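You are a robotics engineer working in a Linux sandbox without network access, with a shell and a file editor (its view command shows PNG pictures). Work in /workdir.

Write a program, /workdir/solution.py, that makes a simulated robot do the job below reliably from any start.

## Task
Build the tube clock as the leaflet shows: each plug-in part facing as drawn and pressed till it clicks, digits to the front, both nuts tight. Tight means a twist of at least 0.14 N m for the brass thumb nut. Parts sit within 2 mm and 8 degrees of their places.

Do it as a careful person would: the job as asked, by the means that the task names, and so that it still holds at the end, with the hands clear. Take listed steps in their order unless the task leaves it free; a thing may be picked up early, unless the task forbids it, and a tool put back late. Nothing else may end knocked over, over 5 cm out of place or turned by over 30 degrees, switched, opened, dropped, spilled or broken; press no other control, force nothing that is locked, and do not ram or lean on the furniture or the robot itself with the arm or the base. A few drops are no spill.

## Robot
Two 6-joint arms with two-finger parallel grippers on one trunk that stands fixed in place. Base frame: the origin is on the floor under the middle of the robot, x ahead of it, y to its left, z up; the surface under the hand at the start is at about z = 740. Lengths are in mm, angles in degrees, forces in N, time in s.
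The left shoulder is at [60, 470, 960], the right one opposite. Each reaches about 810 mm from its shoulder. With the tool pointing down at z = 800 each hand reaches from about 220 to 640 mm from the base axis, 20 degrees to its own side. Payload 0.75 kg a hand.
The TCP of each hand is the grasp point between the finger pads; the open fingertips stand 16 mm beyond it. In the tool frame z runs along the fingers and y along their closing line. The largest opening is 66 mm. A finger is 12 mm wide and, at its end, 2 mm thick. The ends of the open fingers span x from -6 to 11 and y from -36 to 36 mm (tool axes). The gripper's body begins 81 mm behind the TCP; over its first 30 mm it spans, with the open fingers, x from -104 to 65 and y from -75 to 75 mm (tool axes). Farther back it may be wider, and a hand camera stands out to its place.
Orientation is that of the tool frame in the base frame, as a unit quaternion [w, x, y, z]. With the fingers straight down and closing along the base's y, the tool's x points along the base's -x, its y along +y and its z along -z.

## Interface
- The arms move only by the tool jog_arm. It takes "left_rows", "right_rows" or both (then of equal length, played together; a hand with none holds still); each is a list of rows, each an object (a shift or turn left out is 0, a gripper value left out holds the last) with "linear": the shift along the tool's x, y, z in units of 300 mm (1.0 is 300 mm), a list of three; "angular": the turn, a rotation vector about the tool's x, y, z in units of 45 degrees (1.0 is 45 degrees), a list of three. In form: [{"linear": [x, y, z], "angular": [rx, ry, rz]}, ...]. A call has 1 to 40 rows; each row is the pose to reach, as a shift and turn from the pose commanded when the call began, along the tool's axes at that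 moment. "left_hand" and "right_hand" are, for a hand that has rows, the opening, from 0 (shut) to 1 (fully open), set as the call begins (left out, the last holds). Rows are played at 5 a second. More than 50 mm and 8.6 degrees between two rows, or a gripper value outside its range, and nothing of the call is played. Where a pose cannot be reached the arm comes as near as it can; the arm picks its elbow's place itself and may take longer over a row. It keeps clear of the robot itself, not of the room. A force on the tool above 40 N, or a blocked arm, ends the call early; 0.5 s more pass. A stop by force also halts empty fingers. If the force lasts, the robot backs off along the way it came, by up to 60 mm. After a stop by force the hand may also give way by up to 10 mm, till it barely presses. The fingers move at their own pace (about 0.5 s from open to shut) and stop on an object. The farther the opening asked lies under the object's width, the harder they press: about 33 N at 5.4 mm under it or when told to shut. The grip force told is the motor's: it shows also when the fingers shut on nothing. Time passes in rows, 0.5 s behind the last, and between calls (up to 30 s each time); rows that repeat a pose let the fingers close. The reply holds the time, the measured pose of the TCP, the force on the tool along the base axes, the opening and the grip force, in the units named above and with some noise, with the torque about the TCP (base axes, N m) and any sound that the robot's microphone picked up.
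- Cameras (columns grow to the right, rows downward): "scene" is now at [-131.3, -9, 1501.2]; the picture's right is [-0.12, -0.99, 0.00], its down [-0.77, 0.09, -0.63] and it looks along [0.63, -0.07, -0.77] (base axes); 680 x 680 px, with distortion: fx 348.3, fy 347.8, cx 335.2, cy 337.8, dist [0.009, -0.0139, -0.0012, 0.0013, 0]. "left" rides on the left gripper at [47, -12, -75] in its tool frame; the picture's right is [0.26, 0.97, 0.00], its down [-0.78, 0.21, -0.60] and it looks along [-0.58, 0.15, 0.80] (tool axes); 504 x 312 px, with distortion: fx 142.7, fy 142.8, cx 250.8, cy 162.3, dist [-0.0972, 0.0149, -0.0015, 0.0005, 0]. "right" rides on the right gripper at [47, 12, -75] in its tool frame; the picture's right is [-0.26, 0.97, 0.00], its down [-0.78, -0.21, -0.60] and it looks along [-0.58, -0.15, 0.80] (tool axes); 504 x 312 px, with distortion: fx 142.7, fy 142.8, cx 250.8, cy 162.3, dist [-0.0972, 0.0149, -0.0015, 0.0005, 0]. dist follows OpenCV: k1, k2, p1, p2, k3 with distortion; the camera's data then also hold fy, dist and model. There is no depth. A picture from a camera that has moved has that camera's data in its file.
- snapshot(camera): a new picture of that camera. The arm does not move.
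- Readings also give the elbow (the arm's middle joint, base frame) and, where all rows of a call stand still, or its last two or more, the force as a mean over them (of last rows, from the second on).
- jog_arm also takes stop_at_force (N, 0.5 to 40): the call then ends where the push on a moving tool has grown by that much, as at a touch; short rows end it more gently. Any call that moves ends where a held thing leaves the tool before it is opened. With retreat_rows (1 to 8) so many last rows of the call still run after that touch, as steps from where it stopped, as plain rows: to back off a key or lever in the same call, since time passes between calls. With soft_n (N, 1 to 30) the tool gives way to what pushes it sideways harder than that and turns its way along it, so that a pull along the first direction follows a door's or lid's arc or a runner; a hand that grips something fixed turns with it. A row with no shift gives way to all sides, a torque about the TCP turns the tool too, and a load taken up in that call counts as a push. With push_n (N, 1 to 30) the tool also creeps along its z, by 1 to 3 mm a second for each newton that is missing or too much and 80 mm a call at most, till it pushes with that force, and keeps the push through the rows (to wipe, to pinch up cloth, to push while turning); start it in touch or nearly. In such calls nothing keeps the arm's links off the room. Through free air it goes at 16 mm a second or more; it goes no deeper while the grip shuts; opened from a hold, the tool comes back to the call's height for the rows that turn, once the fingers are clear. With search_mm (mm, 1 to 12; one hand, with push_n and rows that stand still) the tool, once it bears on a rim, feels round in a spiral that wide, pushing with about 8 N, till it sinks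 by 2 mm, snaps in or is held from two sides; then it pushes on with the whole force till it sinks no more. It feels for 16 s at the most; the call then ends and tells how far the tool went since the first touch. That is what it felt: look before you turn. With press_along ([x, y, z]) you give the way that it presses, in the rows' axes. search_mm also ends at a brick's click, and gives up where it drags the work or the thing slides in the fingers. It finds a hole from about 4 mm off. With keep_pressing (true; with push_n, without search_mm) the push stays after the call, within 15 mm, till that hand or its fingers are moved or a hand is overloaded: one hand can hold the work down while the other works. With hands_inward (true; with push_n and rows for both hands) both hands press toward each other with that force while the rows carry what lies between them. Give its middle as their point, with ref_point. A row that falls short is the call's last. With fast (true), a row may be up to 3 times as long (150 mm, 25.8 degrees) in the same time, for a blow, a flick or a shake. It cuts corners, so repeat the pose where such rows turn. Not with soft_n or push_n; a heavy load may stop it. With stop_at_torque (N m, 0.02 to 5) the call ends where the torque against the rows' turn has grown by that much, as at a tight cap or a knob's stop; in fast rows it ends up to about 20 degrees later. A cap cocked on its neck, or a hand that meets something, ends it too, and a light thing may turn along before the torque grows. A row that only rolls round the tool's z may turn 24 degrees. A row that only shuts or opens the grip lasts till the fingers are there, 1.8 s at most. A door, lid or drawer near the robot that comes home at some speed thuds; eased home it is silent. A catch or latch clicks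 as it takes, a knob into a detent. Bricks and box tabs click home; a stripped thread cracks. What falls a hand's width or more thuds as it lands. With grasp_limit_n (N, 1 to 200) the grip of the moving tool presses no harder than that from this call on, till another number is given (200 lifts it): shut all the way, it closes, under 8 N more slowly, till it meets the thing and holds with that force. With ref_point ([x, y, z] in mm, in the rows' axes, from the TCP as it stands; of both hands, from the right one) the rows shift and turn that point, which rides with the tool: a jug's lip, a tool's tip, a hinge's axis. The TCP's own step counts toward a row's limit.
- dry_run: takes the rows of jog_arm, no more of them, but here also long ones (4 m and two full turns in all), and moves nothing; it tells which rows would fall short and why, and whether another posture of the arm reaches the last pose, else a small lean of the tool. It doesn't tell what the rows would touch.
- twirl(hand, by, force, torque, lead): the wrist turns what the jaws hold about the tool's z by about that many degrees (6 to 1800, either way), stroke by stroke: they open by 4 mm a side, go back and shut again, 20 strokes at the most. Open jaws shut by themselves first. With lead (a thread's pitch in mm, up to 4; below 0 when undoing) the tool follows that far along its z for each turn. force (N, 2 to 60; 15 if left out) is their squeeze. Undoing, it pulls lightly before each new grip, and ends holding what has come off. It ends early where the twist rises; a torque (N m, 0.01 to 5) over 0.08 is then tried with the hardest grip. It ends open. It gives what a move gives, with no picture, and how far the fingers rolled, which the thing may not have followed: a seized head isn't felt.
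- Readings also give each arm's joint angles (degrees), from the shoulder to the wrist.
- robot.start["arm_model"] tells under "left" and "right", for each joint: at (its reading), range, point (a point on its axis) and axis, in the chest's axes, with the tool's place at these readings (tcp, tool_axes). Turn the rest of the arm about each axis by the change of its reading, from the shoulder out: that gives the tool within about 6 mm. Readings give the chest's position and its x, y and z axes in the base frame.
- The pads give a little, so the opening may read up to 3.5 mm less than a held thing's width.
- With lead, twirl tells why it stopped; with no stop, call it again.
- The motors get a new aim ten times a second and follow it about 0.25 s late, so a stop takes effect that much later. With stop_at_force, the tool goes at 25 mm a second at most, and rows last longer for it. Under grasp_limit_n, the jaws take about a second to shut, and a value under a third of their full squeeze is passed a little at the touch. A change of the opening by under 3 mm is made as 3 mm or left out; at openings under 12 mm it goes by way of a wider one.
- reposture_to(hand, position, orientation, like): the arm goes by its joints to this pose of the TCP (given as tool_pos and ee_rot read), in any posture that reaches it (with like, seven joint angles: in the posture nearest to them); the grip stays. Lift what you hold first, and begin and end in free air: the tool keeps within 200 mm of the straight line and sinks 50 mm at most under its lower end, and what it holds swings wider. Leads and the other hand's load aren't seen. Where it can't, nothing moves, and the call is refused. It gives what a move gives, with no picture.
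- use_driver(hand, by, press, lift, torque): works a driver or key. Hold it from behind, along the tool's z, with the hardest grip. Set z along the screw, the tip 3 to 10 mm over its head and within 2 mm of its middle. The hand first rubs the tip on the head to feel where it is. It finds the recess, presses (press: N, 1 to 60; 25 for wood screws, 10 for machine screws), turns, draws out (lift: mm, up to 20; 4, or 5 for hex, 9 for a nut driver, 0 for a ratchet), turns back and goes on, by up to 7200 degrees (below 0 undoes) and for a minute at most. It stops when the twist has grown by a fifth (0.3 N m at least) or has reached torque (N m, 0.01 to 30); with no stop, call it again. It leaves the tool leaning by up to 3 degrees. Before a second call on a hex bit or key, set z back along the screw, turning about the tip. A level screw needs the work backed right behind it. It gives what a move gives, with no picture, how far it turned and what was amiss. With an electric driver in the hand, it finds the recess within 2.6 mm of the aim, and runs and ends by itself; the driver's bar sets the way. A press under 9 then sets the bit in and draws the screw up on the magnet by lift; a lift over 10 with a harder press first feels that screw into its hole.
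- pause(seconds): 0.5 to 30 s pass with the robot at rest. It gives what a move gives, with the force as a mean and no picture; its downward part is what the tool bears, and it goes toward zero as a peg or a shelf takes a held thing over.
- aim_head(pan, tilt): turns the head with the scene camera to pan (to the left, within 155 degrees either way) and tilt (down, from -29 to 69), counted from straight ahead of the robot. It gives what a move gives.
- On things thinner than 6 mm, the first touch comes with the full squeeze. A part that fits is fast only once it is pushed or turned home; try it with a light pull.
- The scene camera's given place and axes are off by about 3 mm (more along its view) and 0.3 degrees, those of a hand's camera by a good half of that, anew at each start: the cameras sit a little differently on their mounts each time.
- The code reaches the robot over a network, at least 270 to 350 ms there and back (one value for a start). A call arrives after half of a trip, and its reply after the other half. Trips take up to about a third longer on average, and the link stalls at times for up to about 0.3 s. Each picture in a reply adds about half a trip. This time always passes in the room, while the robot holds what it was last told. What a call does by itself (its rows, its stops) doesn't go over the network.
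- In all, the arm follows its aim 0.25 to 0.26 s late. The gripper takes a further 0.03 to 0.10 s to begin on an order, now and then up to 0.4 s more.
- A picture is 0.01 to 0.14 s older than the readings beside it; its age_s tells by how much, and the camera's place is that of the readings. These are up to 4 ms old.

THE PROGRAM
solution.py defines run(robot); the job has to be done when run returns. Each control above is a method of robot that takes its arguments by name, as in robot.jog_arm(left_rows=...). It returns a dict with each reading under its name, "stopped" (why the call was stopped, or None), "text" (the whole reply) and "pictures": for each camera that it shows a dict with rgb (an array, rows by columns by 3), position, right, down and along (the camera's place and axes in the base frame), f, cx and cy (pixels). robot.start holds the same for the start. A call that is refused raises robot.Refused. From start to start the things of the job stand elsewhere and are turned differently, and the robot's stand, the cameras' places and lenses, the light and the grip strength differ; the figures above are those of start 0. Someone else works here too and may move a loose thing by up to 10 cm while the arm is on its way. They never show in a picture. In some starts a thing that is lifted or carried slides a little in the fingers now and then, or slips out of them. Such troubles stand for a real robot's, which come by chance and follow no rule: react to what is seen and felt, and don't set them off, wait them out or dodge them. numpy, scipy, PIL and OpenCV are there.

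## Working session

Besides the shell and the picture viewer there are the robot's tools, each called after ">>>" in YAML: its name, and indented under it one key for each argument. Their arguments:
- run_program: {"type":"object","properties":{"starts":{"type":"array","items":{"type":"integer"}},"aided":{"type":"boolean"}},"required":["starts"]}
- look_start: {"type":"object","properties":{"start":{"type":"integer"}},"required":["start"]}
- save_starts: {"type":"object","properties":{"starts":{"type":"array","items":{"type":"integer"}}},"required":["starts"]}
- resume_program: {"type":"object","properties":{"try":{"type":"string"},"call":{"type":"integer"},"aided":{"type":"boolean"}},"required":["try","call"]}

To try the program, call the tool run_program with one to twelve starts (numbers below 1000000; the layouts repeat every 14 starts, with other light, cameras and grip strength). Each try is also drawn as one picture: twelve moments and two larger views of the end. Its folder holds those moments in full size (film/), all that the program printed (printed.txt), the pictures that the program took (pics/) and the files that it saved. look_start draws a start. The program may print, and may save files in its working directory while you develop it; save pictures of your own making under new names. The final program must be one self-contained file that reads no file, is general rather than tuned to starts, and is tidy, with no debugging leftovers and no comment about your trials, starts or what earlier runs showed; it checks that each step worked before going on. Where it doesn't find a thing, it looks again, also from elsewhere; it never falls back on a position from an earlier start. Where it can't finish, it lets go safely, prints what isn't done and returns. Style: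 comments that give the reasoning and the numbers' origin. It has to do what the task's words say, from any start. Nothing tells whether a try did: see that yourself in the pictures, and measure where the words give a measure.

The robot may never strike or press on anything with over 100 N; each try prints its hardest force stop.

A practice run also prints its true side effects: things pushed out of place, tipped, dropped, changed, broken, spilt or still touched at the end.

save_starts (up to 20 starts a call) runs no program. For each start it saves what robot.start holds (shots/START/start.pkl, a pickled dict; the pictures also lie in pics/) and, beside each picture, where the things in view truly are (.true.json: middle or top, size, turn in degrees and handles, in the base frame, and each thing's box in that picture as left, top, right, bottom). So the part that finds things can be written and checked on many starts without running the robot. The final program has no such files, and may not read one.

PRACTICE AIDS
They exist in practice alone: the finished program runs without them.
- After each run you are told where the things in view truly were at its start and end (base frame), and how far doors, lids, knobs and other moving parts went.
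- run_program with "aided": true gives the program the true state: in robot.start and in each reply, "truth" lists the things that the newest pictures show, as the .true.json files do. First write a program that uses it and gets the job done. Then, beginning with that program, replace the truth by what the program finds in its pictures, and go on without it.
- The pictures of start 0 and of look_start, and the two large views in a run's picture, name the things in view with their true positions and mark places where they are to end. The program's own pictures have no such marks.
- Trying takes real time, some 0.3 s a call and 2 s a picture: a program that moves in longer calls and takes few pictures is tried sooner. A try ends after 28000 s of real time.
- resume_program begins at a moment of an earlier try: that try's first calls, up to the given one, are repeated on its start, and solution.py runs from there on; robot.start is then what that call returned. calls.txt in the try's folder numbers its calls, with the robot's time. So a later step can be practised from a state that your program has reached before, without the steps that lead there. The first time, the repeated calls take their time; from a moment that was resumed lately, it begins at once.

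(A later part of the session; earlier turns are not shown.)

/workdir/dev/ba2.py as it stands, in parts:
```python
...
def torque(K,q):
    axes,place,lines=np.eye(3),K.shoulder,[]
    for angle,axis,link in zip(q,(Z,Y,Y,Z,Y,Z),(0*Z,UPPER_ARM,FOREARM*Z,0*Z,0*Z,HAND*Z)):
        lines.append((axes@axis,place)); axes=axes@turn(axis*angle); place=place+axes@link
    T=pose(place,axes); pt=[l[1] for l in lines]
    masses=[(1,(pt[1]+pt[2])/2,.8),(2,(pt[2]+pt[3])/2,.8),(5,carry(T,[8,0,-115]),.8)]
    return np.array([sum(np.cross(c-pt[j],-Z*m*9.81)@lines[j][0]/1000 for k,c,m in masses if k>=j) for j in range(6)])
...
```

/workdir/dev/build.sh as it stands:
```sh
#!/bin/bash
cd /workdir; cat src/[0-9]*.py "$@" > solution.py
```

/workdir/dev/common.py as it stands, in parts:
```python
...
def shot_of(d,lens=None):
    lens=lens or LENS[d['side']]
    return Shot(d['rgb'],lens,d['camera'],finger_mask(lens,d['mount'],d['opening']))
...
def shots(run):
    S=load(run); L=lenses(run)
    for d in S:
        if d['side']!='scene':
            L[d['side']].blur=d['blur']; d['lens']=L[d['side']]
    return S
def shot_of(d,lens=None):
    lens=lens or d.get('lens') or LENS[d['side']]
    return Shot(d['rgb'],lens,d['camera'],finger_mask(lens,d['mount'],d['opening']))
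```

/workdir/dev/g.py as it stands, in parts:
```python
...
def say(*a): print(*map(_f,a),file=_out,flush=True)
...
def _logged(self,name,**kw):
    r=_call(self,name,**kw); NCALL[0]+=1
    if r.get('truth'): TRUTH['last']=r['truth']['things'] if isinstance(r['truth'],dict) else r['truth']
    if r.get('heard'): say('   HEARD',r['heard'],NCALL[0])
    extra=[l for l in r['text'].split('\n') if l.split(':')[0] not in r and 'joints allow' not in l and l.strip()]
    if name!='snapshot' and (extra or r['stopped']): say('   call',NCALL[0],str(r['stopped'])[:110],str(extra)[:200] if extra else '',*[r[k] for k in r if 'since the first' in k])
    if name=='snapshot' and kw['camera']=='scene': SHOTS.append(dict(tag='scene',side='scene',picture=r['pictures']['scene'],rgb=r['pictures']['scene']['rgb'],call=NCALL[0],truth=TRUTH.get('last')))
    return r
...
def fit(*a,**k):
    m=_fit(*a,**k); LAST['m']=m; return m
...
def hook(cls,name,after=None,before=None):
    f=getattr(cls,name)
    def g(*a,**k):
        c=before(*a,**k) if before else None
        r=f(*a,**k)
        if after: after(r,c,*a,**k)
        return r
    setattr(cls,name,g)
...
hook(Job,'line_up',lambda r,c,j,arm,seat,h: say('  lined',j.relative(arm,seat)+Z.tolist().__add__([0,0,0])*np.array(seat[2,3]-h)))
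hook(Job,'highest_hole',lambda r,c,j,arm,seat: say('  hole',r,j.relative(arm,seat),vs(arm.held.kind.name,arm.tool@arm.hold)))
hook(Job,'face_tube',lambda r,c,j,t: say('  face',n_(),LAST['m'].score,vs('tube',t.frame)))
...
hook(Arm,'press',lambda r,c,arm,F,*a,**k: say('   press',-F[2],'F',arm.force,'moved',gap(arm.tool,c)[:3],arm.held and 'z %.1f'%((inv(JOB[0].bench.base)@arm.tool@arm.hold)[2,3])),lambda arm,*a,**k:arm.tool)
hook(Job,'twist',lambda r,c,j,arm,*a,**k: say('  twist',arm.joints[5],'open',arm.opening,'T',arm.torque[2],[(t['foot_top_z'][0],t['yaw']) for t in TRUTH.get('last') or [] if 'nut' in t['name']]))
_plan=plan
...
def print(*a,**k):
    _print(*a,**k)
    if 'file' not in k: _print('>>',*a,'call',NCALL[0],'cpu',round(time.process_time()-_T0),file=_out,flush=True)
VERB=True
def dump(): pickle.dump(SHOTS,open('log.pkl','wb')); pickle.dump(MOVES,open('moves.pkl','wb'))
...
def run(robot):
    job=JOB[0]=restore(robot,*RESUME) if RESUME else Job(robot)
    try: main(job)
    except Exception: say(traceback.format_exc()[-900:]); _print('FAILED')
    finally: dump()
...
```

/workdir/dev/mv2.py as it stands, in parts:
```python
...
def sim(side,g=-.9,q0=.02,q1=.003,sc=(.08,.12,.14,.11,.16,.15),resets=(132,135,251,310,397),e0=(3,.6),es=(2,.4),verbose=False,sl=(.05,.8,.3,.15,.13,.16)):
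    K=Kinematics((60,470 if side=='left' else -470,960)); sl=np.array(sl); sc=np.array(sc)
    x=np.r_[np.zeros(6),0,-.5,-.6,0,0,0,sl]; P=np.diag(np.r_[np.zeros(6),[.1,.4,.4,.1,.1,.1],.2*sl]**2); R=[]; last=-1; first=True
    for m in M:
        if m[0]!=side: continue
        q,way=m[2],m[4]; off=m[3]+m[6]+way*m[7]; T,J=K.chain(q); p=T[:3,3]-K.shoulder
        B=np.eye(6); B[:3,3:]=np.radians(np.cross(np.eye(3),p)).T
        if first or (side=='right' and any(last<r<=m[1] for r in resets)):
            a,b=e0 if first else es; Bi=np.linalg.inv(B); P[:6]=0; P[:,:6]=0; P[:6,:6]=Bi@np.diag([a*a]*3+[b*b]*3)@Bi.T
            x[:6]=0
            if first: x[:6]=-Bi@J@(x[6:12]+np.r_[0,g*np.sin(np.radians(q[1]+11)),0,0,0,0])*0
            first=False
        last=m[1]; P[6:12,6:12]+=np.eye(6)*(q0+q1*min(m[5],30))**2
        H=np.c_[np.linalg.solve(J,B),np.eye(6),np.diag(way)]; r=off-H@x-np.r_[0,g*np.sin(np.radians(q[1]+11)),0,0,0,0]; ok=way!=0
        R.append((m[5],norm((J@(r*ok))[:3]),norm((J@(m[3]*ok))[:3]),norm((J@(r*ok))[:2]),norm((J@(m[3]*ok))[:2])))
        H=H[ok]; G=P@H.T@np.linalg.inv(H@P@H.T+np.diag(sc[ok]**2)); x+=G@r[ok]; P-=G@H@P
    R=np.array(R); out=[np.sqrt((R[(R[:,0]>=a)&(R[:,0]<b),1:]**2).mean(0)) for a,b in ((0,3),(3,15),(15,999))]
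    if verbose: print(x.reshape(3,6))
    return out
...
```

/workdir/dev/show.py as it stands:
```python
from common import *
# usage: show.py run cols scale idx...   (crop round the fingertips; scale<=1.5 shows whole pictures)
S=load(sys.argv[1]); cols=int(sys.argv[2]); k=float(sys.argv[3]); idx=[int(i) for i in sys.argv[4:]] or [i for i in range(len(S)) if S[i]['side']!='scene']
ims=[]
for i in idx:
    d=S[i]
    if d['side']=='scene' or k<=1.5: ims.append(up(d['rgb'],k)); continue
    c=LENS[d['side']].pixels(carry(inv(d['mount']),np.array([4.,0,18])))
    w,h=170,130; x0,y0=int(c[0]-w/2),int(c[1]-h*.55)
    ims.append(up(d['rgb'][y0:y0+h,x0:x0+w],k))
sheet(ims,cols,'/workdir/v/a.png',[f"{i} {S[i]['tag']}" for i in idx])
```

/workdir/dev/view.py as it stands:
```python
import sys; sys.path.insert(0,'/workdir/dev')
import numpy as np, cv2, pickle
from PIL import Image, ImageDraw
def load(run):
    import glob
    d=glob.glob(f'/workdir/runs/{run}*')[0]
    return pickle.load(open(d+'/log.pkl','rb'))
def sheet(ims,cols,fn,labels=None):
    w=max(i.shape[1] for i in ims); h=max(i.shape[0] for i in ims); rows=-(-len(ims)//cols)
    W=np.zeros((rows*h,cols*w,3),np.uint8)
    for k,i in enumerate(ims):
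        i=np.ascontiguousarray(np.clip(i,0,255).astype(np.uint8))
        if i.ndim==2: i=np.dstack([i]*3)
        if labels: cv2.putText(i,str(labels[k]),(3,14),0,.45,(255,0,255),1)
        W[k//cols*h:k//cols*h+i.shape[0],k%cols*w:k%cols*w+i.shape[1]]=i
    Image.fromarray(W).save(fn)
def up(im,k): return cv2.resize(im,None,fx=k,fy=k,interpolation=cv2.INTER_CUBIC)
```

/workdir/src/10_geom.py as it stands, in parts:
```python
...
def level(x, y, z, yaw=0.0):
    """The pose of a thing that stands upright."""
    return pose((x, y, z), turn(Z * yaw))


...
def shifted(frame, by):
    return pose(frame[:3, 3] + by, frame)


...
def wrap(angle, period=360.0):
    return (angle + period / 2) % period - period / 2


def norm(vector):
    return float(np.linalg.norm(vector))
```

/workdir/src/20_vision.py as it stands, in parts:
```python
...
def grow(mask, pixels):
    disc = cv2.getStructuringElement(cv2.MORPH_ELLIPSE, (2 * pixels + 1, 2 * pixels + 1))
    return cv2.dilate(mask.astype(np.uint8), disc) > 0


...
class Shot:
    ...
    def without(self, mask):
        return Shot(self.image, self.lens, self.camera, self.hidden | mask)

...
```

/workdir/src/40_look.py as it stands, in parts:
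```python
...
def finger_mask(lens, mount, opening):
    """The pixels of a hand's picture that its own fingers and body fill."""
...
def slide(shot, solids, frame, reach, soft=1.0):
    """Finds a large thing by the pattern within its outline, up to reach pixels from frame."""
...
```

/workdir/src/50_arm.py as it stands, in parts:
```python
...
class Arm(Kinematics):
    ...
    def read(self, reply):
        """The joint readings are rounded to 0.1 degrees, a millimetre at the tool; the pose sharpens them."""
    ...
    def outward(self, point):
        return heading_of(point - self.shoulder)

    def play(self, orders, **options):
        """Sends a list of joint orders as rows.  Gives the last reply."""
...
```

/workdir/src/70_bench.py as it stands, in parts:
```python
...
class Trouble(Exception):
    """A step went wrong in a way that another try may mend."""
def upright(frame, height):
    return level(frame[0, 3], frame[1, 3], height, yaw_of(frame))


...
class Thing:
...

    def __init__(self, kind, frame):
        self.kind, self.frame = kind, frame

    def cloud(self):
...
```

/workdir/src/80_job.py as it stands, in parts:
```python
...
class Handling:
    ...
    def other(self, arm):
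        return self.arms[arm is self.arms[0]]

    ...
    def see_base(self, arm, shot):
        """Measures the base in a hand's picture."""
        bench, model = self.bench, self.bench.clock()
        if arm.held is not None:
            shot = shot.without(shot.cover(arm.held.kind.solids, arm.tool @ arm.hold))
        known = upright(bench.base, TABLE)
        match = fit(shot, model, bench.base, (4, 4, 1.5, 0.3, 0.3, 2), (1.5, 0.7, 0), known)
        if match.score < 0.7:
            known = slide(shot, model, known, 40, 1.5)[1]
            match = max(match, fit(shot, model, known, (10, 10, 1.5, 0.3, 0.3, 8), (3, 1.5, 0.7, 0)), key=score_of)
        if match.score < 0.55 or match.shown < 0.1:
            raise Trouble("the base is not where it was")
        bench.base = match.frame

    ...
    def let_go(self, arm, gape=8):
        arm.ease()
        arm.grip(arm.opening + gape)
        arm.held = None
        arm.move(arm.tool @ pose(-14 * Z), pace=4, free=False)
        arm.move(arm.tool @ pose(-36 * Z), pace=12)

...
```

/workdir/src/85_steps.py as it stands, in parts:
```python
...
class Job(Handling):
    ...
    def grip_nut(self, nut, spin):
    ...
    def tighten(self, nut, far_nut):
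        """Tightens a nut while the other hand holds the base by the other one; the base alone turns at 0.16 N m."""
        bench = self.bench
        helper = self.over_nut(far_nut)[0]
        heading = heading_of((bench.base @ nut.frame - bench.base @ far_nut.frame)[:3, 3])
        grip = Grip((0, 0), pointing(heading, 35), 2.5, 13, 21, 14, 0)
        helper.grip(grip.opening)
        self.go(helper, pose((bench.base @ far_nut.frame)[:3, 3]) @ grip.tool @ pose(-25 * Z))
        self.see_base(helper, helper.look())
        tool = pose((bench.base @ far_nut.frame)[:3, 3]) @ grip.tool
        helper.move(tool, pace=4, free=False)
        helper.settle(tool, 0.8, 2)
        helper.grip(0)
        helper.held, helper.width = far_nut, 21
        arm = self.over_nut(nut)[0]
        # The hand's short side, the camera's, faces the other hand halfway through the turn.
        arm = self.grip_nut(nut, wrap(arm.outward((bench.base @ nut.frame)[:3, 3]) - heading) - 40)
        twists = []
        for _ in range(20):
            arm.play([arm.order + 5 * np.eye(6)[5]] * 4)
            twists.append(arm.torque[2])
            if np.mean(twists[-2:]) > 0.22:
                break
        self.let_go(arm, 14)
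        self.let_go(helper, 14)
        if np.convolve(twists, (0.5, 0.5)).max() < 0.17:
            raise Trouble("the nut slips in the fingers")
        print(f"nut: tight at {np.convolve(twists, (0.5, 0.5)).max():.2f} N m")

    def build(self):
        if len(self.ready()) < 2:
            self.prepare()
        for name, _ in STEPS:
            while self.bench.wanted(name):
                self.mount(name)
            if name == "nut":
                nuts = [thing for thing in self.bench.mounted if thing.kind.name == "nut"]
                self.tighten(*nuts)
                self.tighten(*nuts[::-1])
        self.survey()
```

```bash
cd /workdir/dev; export OMP_NUM_THREADS=1 OPENBLAS_NUM_THREADS=1; python - <<'E'
s=open('mv2.py').read()
s=s.replace("        H=H[ok];","        if verbose and R[-1][1]>3.2: print(m[1],round(m[5],1),r*ok,way.astype(int),np.round(R[-1][1:3],1),m[9])\n        H=H[ok];")
s=s.replace("np.sqrt((R[(R[:,0]>=a)&(R[:,0]<b),1:]**2).mean(0))","np.median(R[(R[:,0]>=a)&(R[:,0]<b),1:],0)")
exec(s[:s.index('for kw')])
E
```

```text
2 42.8 [ 0.2   0.58  0.7  -0.54  0.02  0.38] [-1 -1  1 -1 -1 -1] [7.1 1.4] None
9 55.6 [ 0.09 -0.31 -1.05  0.11  0.7   0.3 ] [-1  1  1  1 -1 -1] [8.8 6.8] None
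11 113.6 [ 0.08  0.33  0.09 -0.16 -0.13 -0.06] [ 1 -1  1 -1 -1  1] [3.6 2.5] None
13 110.5 [-0.14  0.11  0.93 -0.16 -0.36  0.37] [ 1  1 -1 -1  1  1] [6.3 7.5] None
19 78.7 [ 0.16  0.34  0.53 -0.15 -0.09  0.15] [-1 -1  1  1  1 -1] [4.7 2.2] None
24 7.2 [ 0.13 -0.52  0.27 -0.12 -0.02 -0.15] [-1  1  1  1 -1 -1] [4.  3.5] None
26 0.6 [ 0.17  0.61 -0.66  0.    0.    0.22] [ 1 -1  1  0  0 -1] [3.5 4.7] None
32 1.7 [ 0.   -0.91 -0.01 -0.   -0.01  0.  ] [ 0 -1 -1  0  1  0] [ 9.5 13.4] base
34 47.4 [-0.06 -0.42 -0.45  0.    0.35 -0.14] [ 1 -1  1 -1 -1 -1] [6.3 5.2] base
43 58.2 [0.21 0.43 0.2  0.02 0.09 0.39] [-1 -1 -1  1  1 -1] [3.2 3.8] None
46 53.5 [-0.1  -0.03 -0.38 -0.06 -0.08  0.01] [ 1  1 -1  1 -1 -1] [3.9 8.1] None
81 1.7 [-0.   -0.43  0.15 -0.    0.31 -0.16] [ 0 -1 -1  1  1 -1] [3.3 3.8] chip
100 41.8 [ 0.17  0.15  0.32 -0.08 -0.19  0.28] [-1 -1  1 -1  1  1] [3.3 4.7] None
141 4.2 [-0.01  0.93  0.46  0.16  0.13 -0.  ] [-1 -1 -1 -1  1  0] [11.8  1.3] None
144 3.5 [-0.    0.38  0.18 -0.11  0.1  -0.  ] [-1  1  1  1 -1 -1] [5.  1.2] None
153 19.6 [ 0.12  0.42  0.07 -0.15 -0.09 -0.09] [-1 -1  1 -1 -1  1] [3.7 2.7] None
180 40.6 [ 0.31 -0.07  0.41 -0.    0.12  0.45] [-1 -1  1  0 -1  1] [3.8 3.7] None
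186 0.4 [-0.06 -0.02 -0.36 -0.25  0.    0.06] [-1  1  1  1  0 -1] [3.2 3.3] None
257 5.1 [-0.04  0.78  0.3  -0.    0.44 -0.  ] [-1 -1  1  0  1  0] [11.1  1.1] None
260 68.5 [ 0.15  0.49  0.41 -0.82 -0.25  0.28] [-1  1 -1 -1 -1  1] [7.3 1.8] None
262 10.7 [-0.17  0.14  0.48 -0.31 -0.1   0.3 ] [-1  1 -1  1  1 -1] [5.7 3.7] None
271 1.6 [-0.   -0.38 -0.36 -0.06  0.19 -0.03] [ 0 -1  1  1  1 -1] [7.  7.1] plate
316 5.5 [ 0.04  0.34  0.06  0.    0.32 -0.  ] [ 1 -1 -1  1  1  0] [3.5 1.6] None
402 102.7 [-0.12 -0.93  1.47 -1.22 -0.54  1.41] [-1  1 -1 -1  1  1] [5.7 7.3] None
404 5.3 [-0.29 -0.23  0.61 -0.31 -0.55  0.25] [-1  1 -1 -1 -1  1] [3.9 4.2] None
409 0.7 [-0.1  -0.07 -0.37  0.    0.07 -0.  ] [-1 -1  1  0 -1  0] [3.7 3.9] None
410 0.3 [-0.09 -0.08 -0.39  0.    0.   -0.  ] [-1 -1 -1  0  0  0] [4.2 1.6] None
413 1.5 [-0.   -0.56  0.    0.16 -0.11  0.09] [ 0 -1  0  1  1 -1] [6.7 7.2] nut
422 0.2 [ 0.02 -0.35  0.    0.26  0.35 -0.32] [ 1 -1  0 -1  1  1] [3.2 1.4] nut
[[-6.14  2.45  4.33 -0.94  0.22 -0.68]
 [-0.13 -0.08 -0.28  0.15 -0.66  0.12]
 [ 0.05  0.83  0.34  0.15  0.16  0.15]]
[1.3  1.34 0.94 0.93] [2.07 2.03 1.24 1.32] [2.22 3.03 1.36 1.34]
```

```bash
cd /workdir; python - <<'E'
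p='dev/g.py'; s=open(p).read()
s=s.replace("hook(Job,'highest_hole'","hook(Job,'feel_round',lambda r,c,j,arm: say('  felt, F',arm.force))\nhook(Job,'highest_hole'")
s=s.replace("str(r['stopped'])[:110],str(extra)[:200] if extra else ''","str(r['stopped'])[:90],str(extra)[:200] if extra else ''")
s=s.replace("(extra or r['stopped'])","(extra or r['stopped'] or 'push_n' in kw)")
s=s.replace("except Exception: say(traceback.format_exc()[-900:])","except Exception: say(*[l for l in traceback.format_exc().split('\\n') if 'File' in l and not l.endswith('in g')][-5:],traceback.format_exc().split('\\n')[-2])")
s=s.replace("hook(Job,'twist'","_play=Arm.play\ndef _play2(self,*a,**k):\n    r=_play(self,*a,**k)\n    if sys._getframe(1).f_code.co_name=='tighten': say('   T',self.torque[2],'spin',self.joints[5],'lag',self.order[5]-self.joints[5],'F',self.force,'other T',JOB[0].other(self).torque[2],JOB[0].other(self).force)\n    return r\nArm.play=_play2\nhook(Job,'twist'")
s=s.replace("VERB=True","VERB=False")
open(p,'w').write(s)
E
echo "RESUME=('028',400); VERB=True" > dev/x.py; dev/build.sh dev/g.py dev/x.py
```

```text
(no output)
```

>>> resume_program:
  try: "028_start0"
  call: 400
  aided: true

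```text
start 0: the program ran to its end; ended at 1518 s after 194 calls; force stops 1, the hardest at 42 N; side effects: tc nut1 is still touched; picture: runs/030_start0/film.png
truly, at the start (base frame, mm): clock base middle [434.0, -39.0, 764.0], turned -152.0 degrees; gold cover plate middle [605.0, -13.0, 753.0], turned -89.0 degrees; black sleeve middle [588.0, -219.0, 749.0], turned 28.0 degrees; black sleeve middle [484.0, -231.0, 749.0], turned 68.0 degrees; controller chip middle [504.0, -191.0, 744.0], turned 167.0 degrees; red power module middle [443.0, -223.0, 748.0], turned -167.0 degrees; blue timer module middle [395.0, -189.0, 746.0], turned -110.0 degrees; round buzzer middle [355.0, -350.0, 746.0], turned 79.0 degrees; brass thumb nut middle [548.0, -293.0, 746.0], turned -114.0 degrees; brass thumb nut middle [641.0, -191.0, 746.0], turned -85.0 degrees; digit tube middle [571.0, 261.0, 778.0], turned -89.0 degrees; digit tube middle [565.0, 216.0, 778.0], turned -111.0 degrees; digit tube middle [559.0, 170.0, 778.0], turned -72.0 degrees; digit tube middle [622.0, 255.0, 778.0], turned -102.0 degrees; digit tube middle [616.0, 209.0, 778.0], turned -85.0 degrees; digit tube middle [610.0, 163.0, 778.0], turned -125.0 degrees
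truly, at the end (base frame, mm): clock base middle [280.0, -13.0, 764.0], turned -87.0 degrees; gold cover plate middle [280.0, -12.0, 778.0], turned -87.0 degrees; black sleeve middle [289.0, -109.0, 767.0], turned 102.0 degrees; brass thumb nut middle [289.0, -109.0, 786.0], turned -102.0 degrees; brass thumb nut middle [278.0, 84.0, 786.0], turned -42.0 degrees; digit tube middle [571.0, 261.0, 778.0], turned -89.0 degrees; digit tube middle [565.0, 216.0, 778.0], turned -111.0 degrees; digit tube middle [559.0, 170.0, 778.0], turned -72.0 degrees; digit tube middle [622.0, 255.0, 778.0], turned -102.0 degrees; digit tube middle [616.0, 209.0, 778.0], turned -85.0 degrees; digit tube middle [610.0, 163.0, 778.0], turned -125.0 degrees; tube rack middle [591.0, 212.0, 748.0], turned -97.0 degrees; cover rest middle [605.0, -13.0, 746.0], turned -91.0 degrees; green solder spool middle [542.0, 390.0, 754.0], turned -75.0 degrees
nut: in place
nut: tight at 0.23 N m
FAILED
```

```bash
cd /workdir; cut -c1-200 runs/030*/out.txt
```

```text
== nut call 400
  plan nut [648.5 -191.3] 0.0 right lean 25 roll -0 w 21.0 to [313.7 75.5] leeway 7.27 22.32
   loose #0 nut 0.96 1.0 moved [-0.3 -1.1 0.0] err [7.2 -1.5 0.0]
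   loose #1 nut 0.95 1.0 moved [0.2 -0.1 0.0] err [7.4 -1.6 0.0]
  took nut open 19.2 hold [6.9 -0.0 17.6] call 413
   held #2 0.65 moved [-1.3 -0.3 0.4 -0.0 -0.7 0.1] err [9.8 1.5 -0.9] tilt 1
   base #2 0.83 1.0 moved [-0.2 -0.2 -0.4 -0.1] err [7.7 -0.1 -0.9] 0.4
   held #3 0.74 moved [0.5 0.2 -0.2 0.0 -0.0 -0.1] err [9.2 0.7 -0.9]
   base #3 0.78 0.99 moved [-0.2 -0.2 0.7 0.1] err [7.6 -0.3 -0.2] 0.5
  lined [0.4 0.9 2.4 0.2 -0.1 -0.0]
   held #4 0.81 moved [0.1 -0.0 -0.0 -0.0 0.0 0.0] err [8.9 0.5 -0.3]
   base #4 0.81 0.97 moved [-0.6 -0.4 -0.4 0.3] err [7.9 0.3 -0.6] -0.2
  hole 44.37 [0.2 0.9 4.4 -0.3 -0.3 -0.4] err [8.9 0.5 -0.3]
   held #5 0.86 moved [0.1 0.1 -0.0 -0.0 0.0 0.0] err [9.0 0.3 -0.5]
   base #5 0.79 0.97 moved [-0.1 -0.3 0.2 0.1] err [7.8 0.0 -0.4] -0.1
  hole 43.95 [0.2 1.2 4.0 0.2 -0.2 -0.2] err [9.0 0.3 -0.5]
   base #6 0.85 0.97 moved [-0.1 0.0 -0.2 -0.2] err [7.6 0.1 -0.6] -0.3
  mounted #6 nut 0.79 [-0.3 1.2 -0.2 0.3 0.4 0.0] true err [7.9 0.5 -0.4]
>> nut: in place call 431 cpu 4
   base #7 0.82 0.99 moved [-1.3 -0.2 0.2 0.0] err [6.4 -0.1 -0.4] -0.2
  twist 148.17 open 19.2 T 0.02 [(784.0, 16.0)]
   base #8 0.8 0.97 moved [0.4 1.0 0.1 0.1] err [6.8 -0.1 -0.3] -0.2
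  twist 148.0 open 19.0 T 0.09 [(783.0, 78.0)]
   base #9 0.78 0.97 moved [0.7 2.0 -0.2 0.0] err [6.5 -1.1 -0.5] -0.2
  twist 148.66 open 19.0 T 0.05 [(782.0, 138.0)]
   base #10 0.78 0.96 moved [-0.1 1.3 0.2 -0.0] err [6.4 -0.8 -0.4] -0.2
  twist 148.81 open 19.0 T -0.01 [(782.0, -161.0)]
   base #11 0.79 0.96 moved [0.4 2.1 -0.4 -0.1] err [6.7 -0.7 -0.8] -0.3
  twist 149.09 open 19.0 T 0.03 [(781.0, -101.0)]
   base #12 0.78 0.96 moved [0.7 1.3 0.4 0.0] err [6.4 -0.3 -0.4] -0.2
  twist 148.38 open 19.0 T 0.02 [(780.0, -41.0)]
   base #13 0.79 0.96 moved [-0.5 0.7 0.0 0.2] err [5.9 -0.7 -0.4] -0.1
  twist 148.97 open 19.0 T -0.01 [(780.0, 19.0)]
   base #14 0.79 0.96 moved [-0.5 1.2 0.2 0.5] err [6.4 -0.5 -0.3] -0.5
   call 513 stopped in row 9 (left hand): the torque grew by the amount asked; the commanded pose is n 
  twist -91.3 open 19.0 T -0.1 [(780.0, -40.0)]
== tighten call 516
   base #15 0.76 0.92 moved [-1.4 -0.8 -0.4 0.4] err [6.0 -1.3 -0.7] -0.1
   base #16 0.77 0.98 moved [1.6 1.3 0.5 -0.4] err [7.7 -0.1 -0.1] -0.5
   T 0.08 spin 113.9 lag 1.87 F [-0.1 1.3 0.2] other T 0.0 [0.3 -0.5 0.5]
   T 0.12 spin 118.52 lag 2.26 F [-0.8 -1.6 0.0] other T -0.02 [0.7 0.7 -0.2]
   T 0.07 spin 123.9 lag 1.88 F [-0.3 0.2 0.0] other T -0.01 [0.5 0.4 -0.7]
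   T 0.11 spin 128.72 lag 2.05 F [-0.4 0.0 0.5] other T 0.03 [0.9 0.6 -0.2]
   T 0.14 spin 133.62 lag 2.15 F [-0.1 -1.0 -0.5] other T 0.01 [1.0 -0.3 0.0]
   T 0.12 spin 138.45 lag 2.33 F [-1.1 -0.9 -1.0] other T -0.01 [1.3 -0.7 -0.2]
   T 0.2 spin 143.1 lag 2.67 F [-0.3 1.6 -0.8] other T 0.0 [1.8 -1.1 -0.1]
   T 0.23 spin 147.48 lag 3.29 F [-0.4 -0.8 -0.6] other T -0.03 [1.1 0.6 -0.2]
   T 0.23 spin 152.68 lag 3.1 F [-1.2 0.5 -0.3] other T -0.01 [0.1 -1.0 -0.1]
>> nut: tight at 0.23 N m call 549 cpu 15
== tighten call 549
   base #17 0.66 0.93 moved [0.6 1.0 -0.5 -0.4] err [8.2 -1.1 -0.6] 0.1
   base #18 0.59 0.99 moved [-1.8 -0.4 0.1 -0.9] err [7.4 -0.5 -0.5] -0.7
   T 0.03 spin 174.89 lag 0.0 F [1.8 -1.8 -0.1] other T -0.03 [-0.3 1.7 -0.6]
   T 0.03 spin 174.89 lag 0.0 F [1.9 -1.5 -0.7] other T -0.01 [-0.1 1.6 0.0]
   T 0.08 spin 174.99 lag 0.0 F [1.2 -1.9 0.7] other T 0.01 [0.9 1.4 -0.3]
   T 0.07 spin 174.89 lag 0.0 F [2.3 -2.5 -0.4] other T 0.0 [0.3 0.8 -0.7]
   T 0.05 spin 174.9 lag 0.0 F [2.1 -2.7 1.0] other T -0.05 [-0.9 1.6 0.5]
   T 0.06 spin 174.88 lag 0.0 F [1.5 -1.5 0.4] other T 0.01 [-0.5 1.3 -0.5]
   T 0.09 spin 174.75 lag 0.0 F [3.3 -2.3 2.2] other T 0.02 [-0.2 0.8 -0.2]
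   T 0.11 spin 174.79 lag 0.0 F [2.4 -2.3 3.1] other T 0.01 [0.6 -0.2 0.8]
   T 0.07 spin 174.96 lag 0.0 F [3.2 -1.5 0.8] other T -0.01 [0.0 0.4 -0.9]
   T 0.08 spin 174.93 lag 0.0 F [3.9 -1.5 4.8] other T -0.05 [-0.5 1.7 -1.0]
   T 0.11 spin 174.98 lag 0.0 F [3.7 -1.4 2.7] other T -0.02 [-0.5 0.4 -0.9]
   T 0.11 spin 175.36 lag 0.0 F [5.0 -3.0 5.1] other T 0.0 [-0.3 0.6 0.3]
   T 0.03 spin 175.1 lag 0.0 F [4.2 -1.0 2.6] other T -0.02 [-1.0 -0.6 2.0]
   T 0.1 spin 174.96 lag 0.0 F [5.6 -2.5 5.5] other T -0.04 [-1.3 -0.1 0.2]
   T 0.11 spin 174.96 lag 0.0 F [5.1 -0.7 4.5] other T -0.03 [-0.7 -0.4 0.8]
   T 0.1 spin 174.78 lag 0.0 F [6.0 -1.8 5.8] other T -0.02 [-0.8 -0.7 1.4]
   T 0.09 spin 174.85 lag 0.0 F [7.3 -3.0 6.4] other T -0.02 [-1.8 -1.1 1.4]
   T 0.09 spin 174.87 lag 0.0 F [4.2 0.7 5.3] other T -0.04 [-1.3 -1.3 1.4]
   T 0.11 spin 174.69 lag 0.0 F [7.5 -3.1 6.6] other T -0.04 [-1.4 -0.9 0.8]
   T 0.13 spin 174.73 lag 0.0 F [7.2 -2.7 7.5] other T 0.01 [-1.9 0.7 2.0]
  File "solution.py", line 1978, in run   File "solution.py", line 1982, in main   File "solution.py", line 1870, in build   File "solution.py", line 1858, in tighten sol.Trouble: the nut slips in the
```

```bash
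cd /workdir; python - <<'E'
p='src/85_steps.py'; s=open(p).read()
a=s.index("        # The hand's short side, the camera's"); b=s.index("    def build")
s=s[:a]+'''        # The hand's short side, the camera's, faces the other hand as far as the wrist's range allows.
        arm = self.grip_nut(nut, np.clip(wrap(arm.outward((bench.base @ nut.frame)[:3, 3]) - heading) - 40, -165, 85))
        twists = []
        while len(twists) < 16 and sum(twists[-2:]) < 2 * 0.25:
            arm.play([arm.order + 5 * np.eye(6)[5]] * 4)
            twists.append(arm.torque[2])
        self.let_go(arm, 14)
        self.let_go(helper, 14)
        reached = np.convolve(twists, (0.5, 0.5)).max()
        if reached < 0.19:
            raise Trouble("the nut slips in the fingers")
        nut.tight = True
        print(f"nut: tight at {reached:.2f} N m")

'''+s[b:]
s=s.replace('''                self.tighten(*nuts)
                self.tighten(*nuts[::-1])
''','''                for nut, far_nut in (nuts, nuts[::-1]):
                    if not nut.tight:
                        self.tighten(nut, far_nut)
''')
open(p,'w').write(s)
p='src/70_bench.py'; s=open(p).read()
s=s.replace('''    def __init__(self, kind, frame):
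        self.kind, self.frame = kind, frame
''','''    tight = False

    def __init__(self, kind, frame):
        self.kind, self.frame = kind, frame
''')
open(p,'w').write(s)
p='src/80_job.py'; s=open(p).read()
s=s.replace('''        known = upright(bench.base, TABLE)
        match = fit(shot, model, bench.base''','''        other = self.other(arm)
        if other.held is not None:
            shot = shot.without(grow(finger_mask(shot.lens, inv(other.tool) @ shot.camera, other.opening), 2))
        known = upright(bench.base, TABLE)
        match = fit(shot, model, bench.base''')
open(p,'w').write(s)
E
cat > dev/x.py <<'E'
RESUME=('030',549); VERB=True
def main(job):
    [t for t in job.bench.mounted if t.kind.name=='nut'][0].tight=True
    job.build()
E
dev/build.sh dev/g.py dev/x.py
```

```text
(no output)
```

>>> resume_program:
  try: "030_start0"
  call: 549
  aided: true

```text
start 0: the program ran to its end; ended at 1693 s after 135 calls; force stops 0; side effects: none; picture: runs/031_start0/film.png
truly, at the start (base frame, mm): clock base middle [434.0, -39.0, 764.0], turned -152.0 degrees; gold cover plate middle [605.0, -13.0, 753.0], turned -89.0 degrees; black sleeve middle [588.0, -219.0, 749.0], turned 28.0 degrees; black sleeve middle [484.0, -231.0, 749.0], turned 68.0 degrees; controller chip middle [504.0, -191.0, 744.0], turned 167.0 degrees; red power module middle [443.0, -223.0, 748.0], turned -167.0 degrees; blue timer module middle [395.0, -189.0, 746.0], turned -110.0 degrees; round buzzer middle [355.0, -350.0, 746.0], turned 79.0 degrees; brass thumb nut middle [548.0, -293.0, 746.0], turned -114.0 degrees; brass thumb nut middle [641.0, -191.0, 746.0], turned -85.0 degrees; digit tube middle [571.0, 261.0, 778.0],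 turned -89.0 degrees; digit tube middle [565.0, 216.0, 778.0], turned -111.0 degrees; digit tube middle [559.0, 170.0, 778.0], turned -72.0 degrees; digit tube middle [622.0, 255.0, 778.0], turned -102.0 degrees; digit tube middle [616.0, 209.0, 778.0], turned -85.0 degrees; digit tube middle [610.0, 163.0, 778.0], turned -125.0 degrees
truly, at the end (base frame, mm): clock base middle [290.0, -10.0, 764.0], turned -95.0 degrees; gold cover plate middle [290.0, -10.0, 778.0], turned -95.0 degrees; black sleeve middle [286.0, -108.0, 767.0], turned 94.0 degrees; brass thumb nut middle [286.0, -107.0, 786.0], turned -105.0 degrees; brass thumb nut middle [302.0, 86.0, 786.0], turned -76.0 degrees; digit tube middle [571.0, 260.0, 778.0], turned -89.0 degrees; digit tube middle [280.0, 39.0, 791.0], turned -95.0 degrees; digit tube middle [282.0, 65.0, 791.0], turned -94.0 degrees; digit tube middle [623.0, 254.0, 778.0], turned -102.0 degrees; digit tube middle [618.0, 209.0, 778.0], turned -85.0 degrees; digit tube middle [612.0, 163.0, 778.0], turned -125.0 degrees; tube rack middle [592.0, 212.0, 748.0], turned -97.0 degrees; green solder spool middle [542.0, 390.0, 754.0], turned -75.0 degrees; blue tape gun middle [561.0, 489.0, 769.0], turned 10.0 degrees; key switch middle [483.0, -451.0, 748.0], turned -81.0 degrees; cover rest middle [605.0, -13.0, 746.0], turned -91.0 degrees
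truly, parts that move: brown shipping carton right bottom flap turns from 90 (shut) to 0 (open) degrees: -0 at the start, -0 to -0 on the way, -0 at the end; brown shipping carton back bottom flap turns from 90 (shut) to 0 (open) degrees: 0 at the start, 0 to 0 on the way, 0 at the end
nut: tight at 0.23 N m
tube: in place
tube: in place
FAILED
```

```bash
cd /workdir; cut -c1-200 runs/031*/out.txt
```

```text
== tighten call 549
   base #0 0.64 0.94 moved [0.7 0.8 -0.7 -0.4] err [8.3 -1.3 -0.8] 0.1
   base #1 0.75 0.99 moved [-2.1 0.2 0.2 -0.3] err [6.2 -0.1 -0.6] -0.2
   T 0.05 spin -161.52 lag 1.38 F [1.2 -0.7 -1.0] other T -0.04 [-0.2 0.6 -0.1]
   T 0.08 spin -156.63 lag 1.49 F [0.8 0.2 -1.0] other T -0.06 [-0.1 1.0 0.5]
   T 0.09 spin -151.41 lag 1.27 F [-1.4 -0.4 -0.4] other T -0.05 [0.1 1.3 -0.1]
   T 0.08 spin -146.81 lag 1.67 F [0.7 -2.2 0.4] other T -0.05 [0.0 0.2 -1.3]
   T 0.07 spin -141.42 lag 1.28 F [-0.2 0.6 0.7] other T -0.06 [0.2 0.6 -0.1]
   T 0.07 spin -136.49 lag 1.35 F [0.2 1.7 0.2] other T -0.06 [-0.1 -1.1 0.3]
   T 0.13 spin -131.72 lag 1.58 F [1.0 -0.5 0.2] other T -0.08 [-0.6 0.2 -0.2]
   T 0.17 spin -127.1 lag 1.96 F [1.3 -1.2 0.1] other T -0.04 [-1.3 0.1 0.0]
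   T 0.14 spin -122.13 lag 1.99 F [-0.2 1.1 0.3] other T -0.06 [-0.7 -0.8 -0.5]
   T 0.21 spin -117.44 lag 2.3 F [1.5 -1.8 -0.3] other T -0.04 [-0.8 1.1 -0.8]
   T 0.26 spin -112.29 lag 2.15 F [0.6 -1.6 -0.8] other T -0.03 [-1.2 0.5 0.1]
   T 0.2 spin -107.31 lag 2.17 F [2.0 -1.1 -1.1] other T -0.01 [-0.9 -0.1 0.0]
   T 0.15 spin -102.09 lag 1.96 F [0.3 -0.7 -0.4] other T 0.01 [-1.2 0.5 0.6]
   T 0.09 spin -96.7 lag 1.56 F [0.8 -0.7 -0.7] other T 0.04 [0.4 0.3 0.6]
   T 0.09 spin -91.32 lag 1.18 F [0.4 0.7 0.4] other T 0.02 [-1.1 0.0 -0.1]
   T 0.18 spin -87.02 lag 1.89 F [2.8 -3.7 -0.1] other T 0.01 [-0.5 0.7 -0.3]
>> nut: tight at 0.23 N m call 589 cpu 3
== tube call 589
  face #4 0.88 err [8.2 1.7 0.0] -1.5
  plan tube [567.2 171.7] -73.55 left lean 5 roll -0 w 19.0 to [290.6 62.7] leeway 11.58 36.85
   loose #5 tube 0.84 1.0 moved [-1.6 -0.9 -0.0] err [6.6 0.8 0.0] -1.5
   loose #6 tube 0.85 1.0 moved [-0.1 0.4 -0.0] err [6.4 1.2 0.0] -1.5
  took tube open 17.3 hold [8.8 -0.0 61.9] call 612
   held #7 0.75 moved [-0.7 0.3 -0.0 0.1 0.2 0.0] err [7.6 -1.6 -2.3] -0.9 tilt 1
   base #7 0.85 0.55 moved [-2.8 0.8 0.7 -0.7] err [6.4 -0.2 0.1] 0.1
   held #8 0.75 moved [0.7 -0.1 -0.0 0.0 0.1 -0.2] err [7.6 -1.2 -2.8] -0.9
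   base #8 0.85 0.45 moved [0.5 0.1 -0.6 -0.0] err [6.9 -0.2 -0.4] 0.1
  lined [1.0 0.6 4.1 0.1 -0.1 -0.2]
   held #9 0.74 moved [0.8 -0.3 -0.0 -0.1 -0.1 0.0] err [7.2 -1.3 -2.6] -0.9 tilt 1
   base #9 0.83 0.44 moved [0.1 0.1 -0.2 -0.0] err [7.0 -0.0 -0.7] 0.1
  hole 36.6 [-0.9 0.8 18.6 0.3 0.0 0.0] err [7.2 -1.3 -2.6] -0.9 tilt 1
   held #10 0.59 moved [0.0 0.0 0.0 0.0 0.0 0.0] err [7.2 -1.3 -2.3] -0.8 tilt 1
   base #10 0.79 0.41 moved [-0.2 -0.3 -0.4 0.1] err [6.8 -0.3 -1.1] 0.2
  hole 21.84 [0.8 1.2 3.8 0.2 -0.0 -0.0] err [7.2 -1.3 -2.3] -0.8 tilt 1
   press 8.0 F [0.2 -3.8 3.1] moved [-1.3 1.1 -3.2] z 18.7
   press 15.0 F [0.8 -1.2 14.4] moved [0.0 0.5 -1.3] z 17.3
   held #11 0.59 moved [0.0 0.0 0.0 0.0 0.0 0.0] err [7.0 -1.1 -2.5] -0.3 tilt 1
   base #11 0.72 0.39 moved [-0.3 0.1 -0.4 0.0] err [6.6 -0.3 -1.5] 0.2
   HEARD snap 631
   press 20.0 F [2.3 -3.2 21.5] moved [0.0 0.5 -1.3] z 16.8
   base #12 0.88 0.57 moved [0.0 0.1 1.7 -0.1] err [6.5 -1.1 0.3] 0.1
  mounted #12 tube 0.72 [-0.5 -1.2 2.2 0.0 -0.0 6.5] true err [7.0 -0.2 0.2] -0.9
>> tube: in place call 636 cpu 7
== tube call 636
  face #15 0.95 err [8.6 -0.3 0.0] 0.3
  plan tube [573.6 214.7] -110.72 left lean -0 roll -0 w 19.0 to [286.7 37.9] leeway 11.42 30.85
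   loose #16 tube 0.81 1.0 moved [-2.9 0.7 -0.0] err [5.7 0.4 0.0] 0.3
   loose #17 tube 0.8 1.0 moved [0.2 -0.0 -0.0] err [5.8 0.4 0.0] 0.3
  took tube open 17.3 hold [3.7 -0.0 62.3] call 659
   held #18 0.8 moved [0.7 -0.0 -0.1 0.0 0.0 -0.0] err [6.6 -2.6 -2.5] 0.3
   base #18 0.83 0.6 moved [-0.2 0.2 -0.3 0.0] err [6.3 -1.0 0.0] 0.1
   held #19 0.58 moved [0.0 0.0 0.0 0.0 0.0 0.0] err [7.0 -2.3 -2.4] 0.3 tilt 1
   base #19 0.77 0.62 moved [0.5 0.2 -0.5 -0.0] err [6.7 -0.8 -0.4] 0.0
  lined [-0.6 -0.6 2.5 -0.0 0.1 0.0]
   held #20 0.64 moved [0.4 -0.3 -0.3 -0.1 -0.4 -0.1] err [7.0 -1.1 -2.3] 0.1
   base #20 0.74 0.64 moved [0.1 -0.1 -0.0 -0.1] err [6.8 -0.8 -0.5] -0.0
  hole 36.06 [0.6 0.1 18.1 0.2 -0.6 0.2] err [7.0 -1.1 -2.3] 0.1
   held #21 0.61 moved [-2.9 -0.6 0.3 -0.3 0.1 -0.0] err [6.5 -3.7 -2.2] -0.0 tilt 1
   base #21 0.72 0.65 moved [-0.4 0.2 -0.2 -0.1] err [6.5 -0.6 -0.7] -0.1
  hole 21.98 [2.9 0.2 4.0 0.3 0.2 0.1] err [6.5 -3.7 -2.2] -0.0 tilt 1
   press 8.0 F [1.7 -2.2 2.7] moved [-0.8 0.9 -3.6] z 18.4
   HEARD snap 675
   press 15.0 F [0.4 -0.3 15.8] moved [0.1 0.9 -2.6] z 15.8
   base #22 0.81 0.74 moved [-0.2 -0.2 0.5 0.1] err [6.2 -0.9 -0.2] -0.0
  mounted #22 tube 0.58 [-0.2 -0.6 1.1 0.1 0.0 -3.6] true err [6.5 -0.9 -0.1] -0.0
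>> tube: in place call 680 cpu 11
== tube call 680
  File "solution.py", line 1871, in build   File "solution.py", line 1778, in mount   File "solution.py", line 1589, in fetch   File "solution.py", line 1620, in face_tube   File "solution.py", line 1
```

```bash
cd /workdir/dev; export OMP_NUM_THREADS=1 OPENBLAS_NUM_THREADS=1; tail -1 ../runs/031*/out.txt | cut -c150-; cat > ba3.py <<'E'
from common import *
NAMES={'base':'clock base','plate':'gold cover plate','rack':'tube rack','chip':'controller chip','red module':'red power module','blue module':'blue timer module','buzzer':'round buzzer','sleeve':'black sleeve','nut':'brass thumb nut','tube':'digit tube'}
def collect(runs,off=(7,-1,0)):
    D=[]
    for run in runs:
      for i,d in enumerate(shots(run)):
        if d['side']=='scene' or d['tag'] not in('learn_arm','see_loose','face_tube') or not d['truth']: continue
        sh=shot_of(d)
        for t in d['truth']:
            name={v:k for k,v in NAMES.items()}.get(t['name'])
            if not name or t.get('tilt'): continue
            F=level(*t['centre'][:2],t['foot_top_z'][0],t['yaw'])
            if name=='base':
                if d['tag']!='learn_arm': continue
                m=fit(sh,BASE,slide(sh,BASE,d['base'],30,1.5)[1],(10,10,10,5,5,5),(3,1.5,.7,0),rounds=5)
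            elif name in('rack','tube') or F[2,3]>753 or norm(F[:3,3]-sh.camera[:3,3])>260 or d['tag']=='learn_arm' or (name!='plate' and F[2,3]>741): continue
            elif name=='plate': m=fit(sh,RESTING_PLATE,shifted(F,off),(6,6,6,3,3,3),(3,1.5,.7,0))
            else: m=fit(sh,KINDS[name].solids,shifted(F,off),(6,6,.5,.1,.1,.5),(3,1.5,.7,0))
            if m.score>.85 and m.shown>(.5 if name in('base','plate') else .95):
                D.append(dict(side=d['side'],name=name,key=(name,*t['centre'][:2]),F0=F,seen=inv(sh.camera)@m.frame,sure=m.sure,joints=d['joints'],mount=d['mount'],cam=sh.camera))
    return D
if __name__=='__main__':
    D=collect(['026','028','030']); pickle.dump(D,open('ba3.pkl','wb'))
    from collections import Counter; print(Counter((d['side'],d['key']) for d in D))
E
timeout 500 python ba3.py; python show.py 031 2 1.4 21 23
```

```text
ine 1620, in face_tube   File "solution.py", line 1641, in see_rack sol.Trouble: the rack is not where it was
Counter({('right', ('sleeve', 484.0, -231.0)): 11, ('right', ('sleeve', 588.0, -219.0)): 8, ('right', ('base', 434.0, -39.0)): 7, ('right', ('red module', 443.0, -223.0)): 7, ('left', ('base', 298.0, -22.0)): 7, ('right', ('nut', 641.0, -191.0)): 7, ('right', ('chip', 504.0, -191.0)): 6, ('right', ('blue module', 395.0, -189.0)): 6, ('right', ('nut', 548.0, -293.0)): 6, ('right', ('buzzer', 355.0, -350.0)): 4, ('right', ('base', 298.0, -22.0)): 3, ('right', ('plate', 605.0, -13.0)): 3, ('right', ('plate', 607.0, -12.0)): 1})
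```

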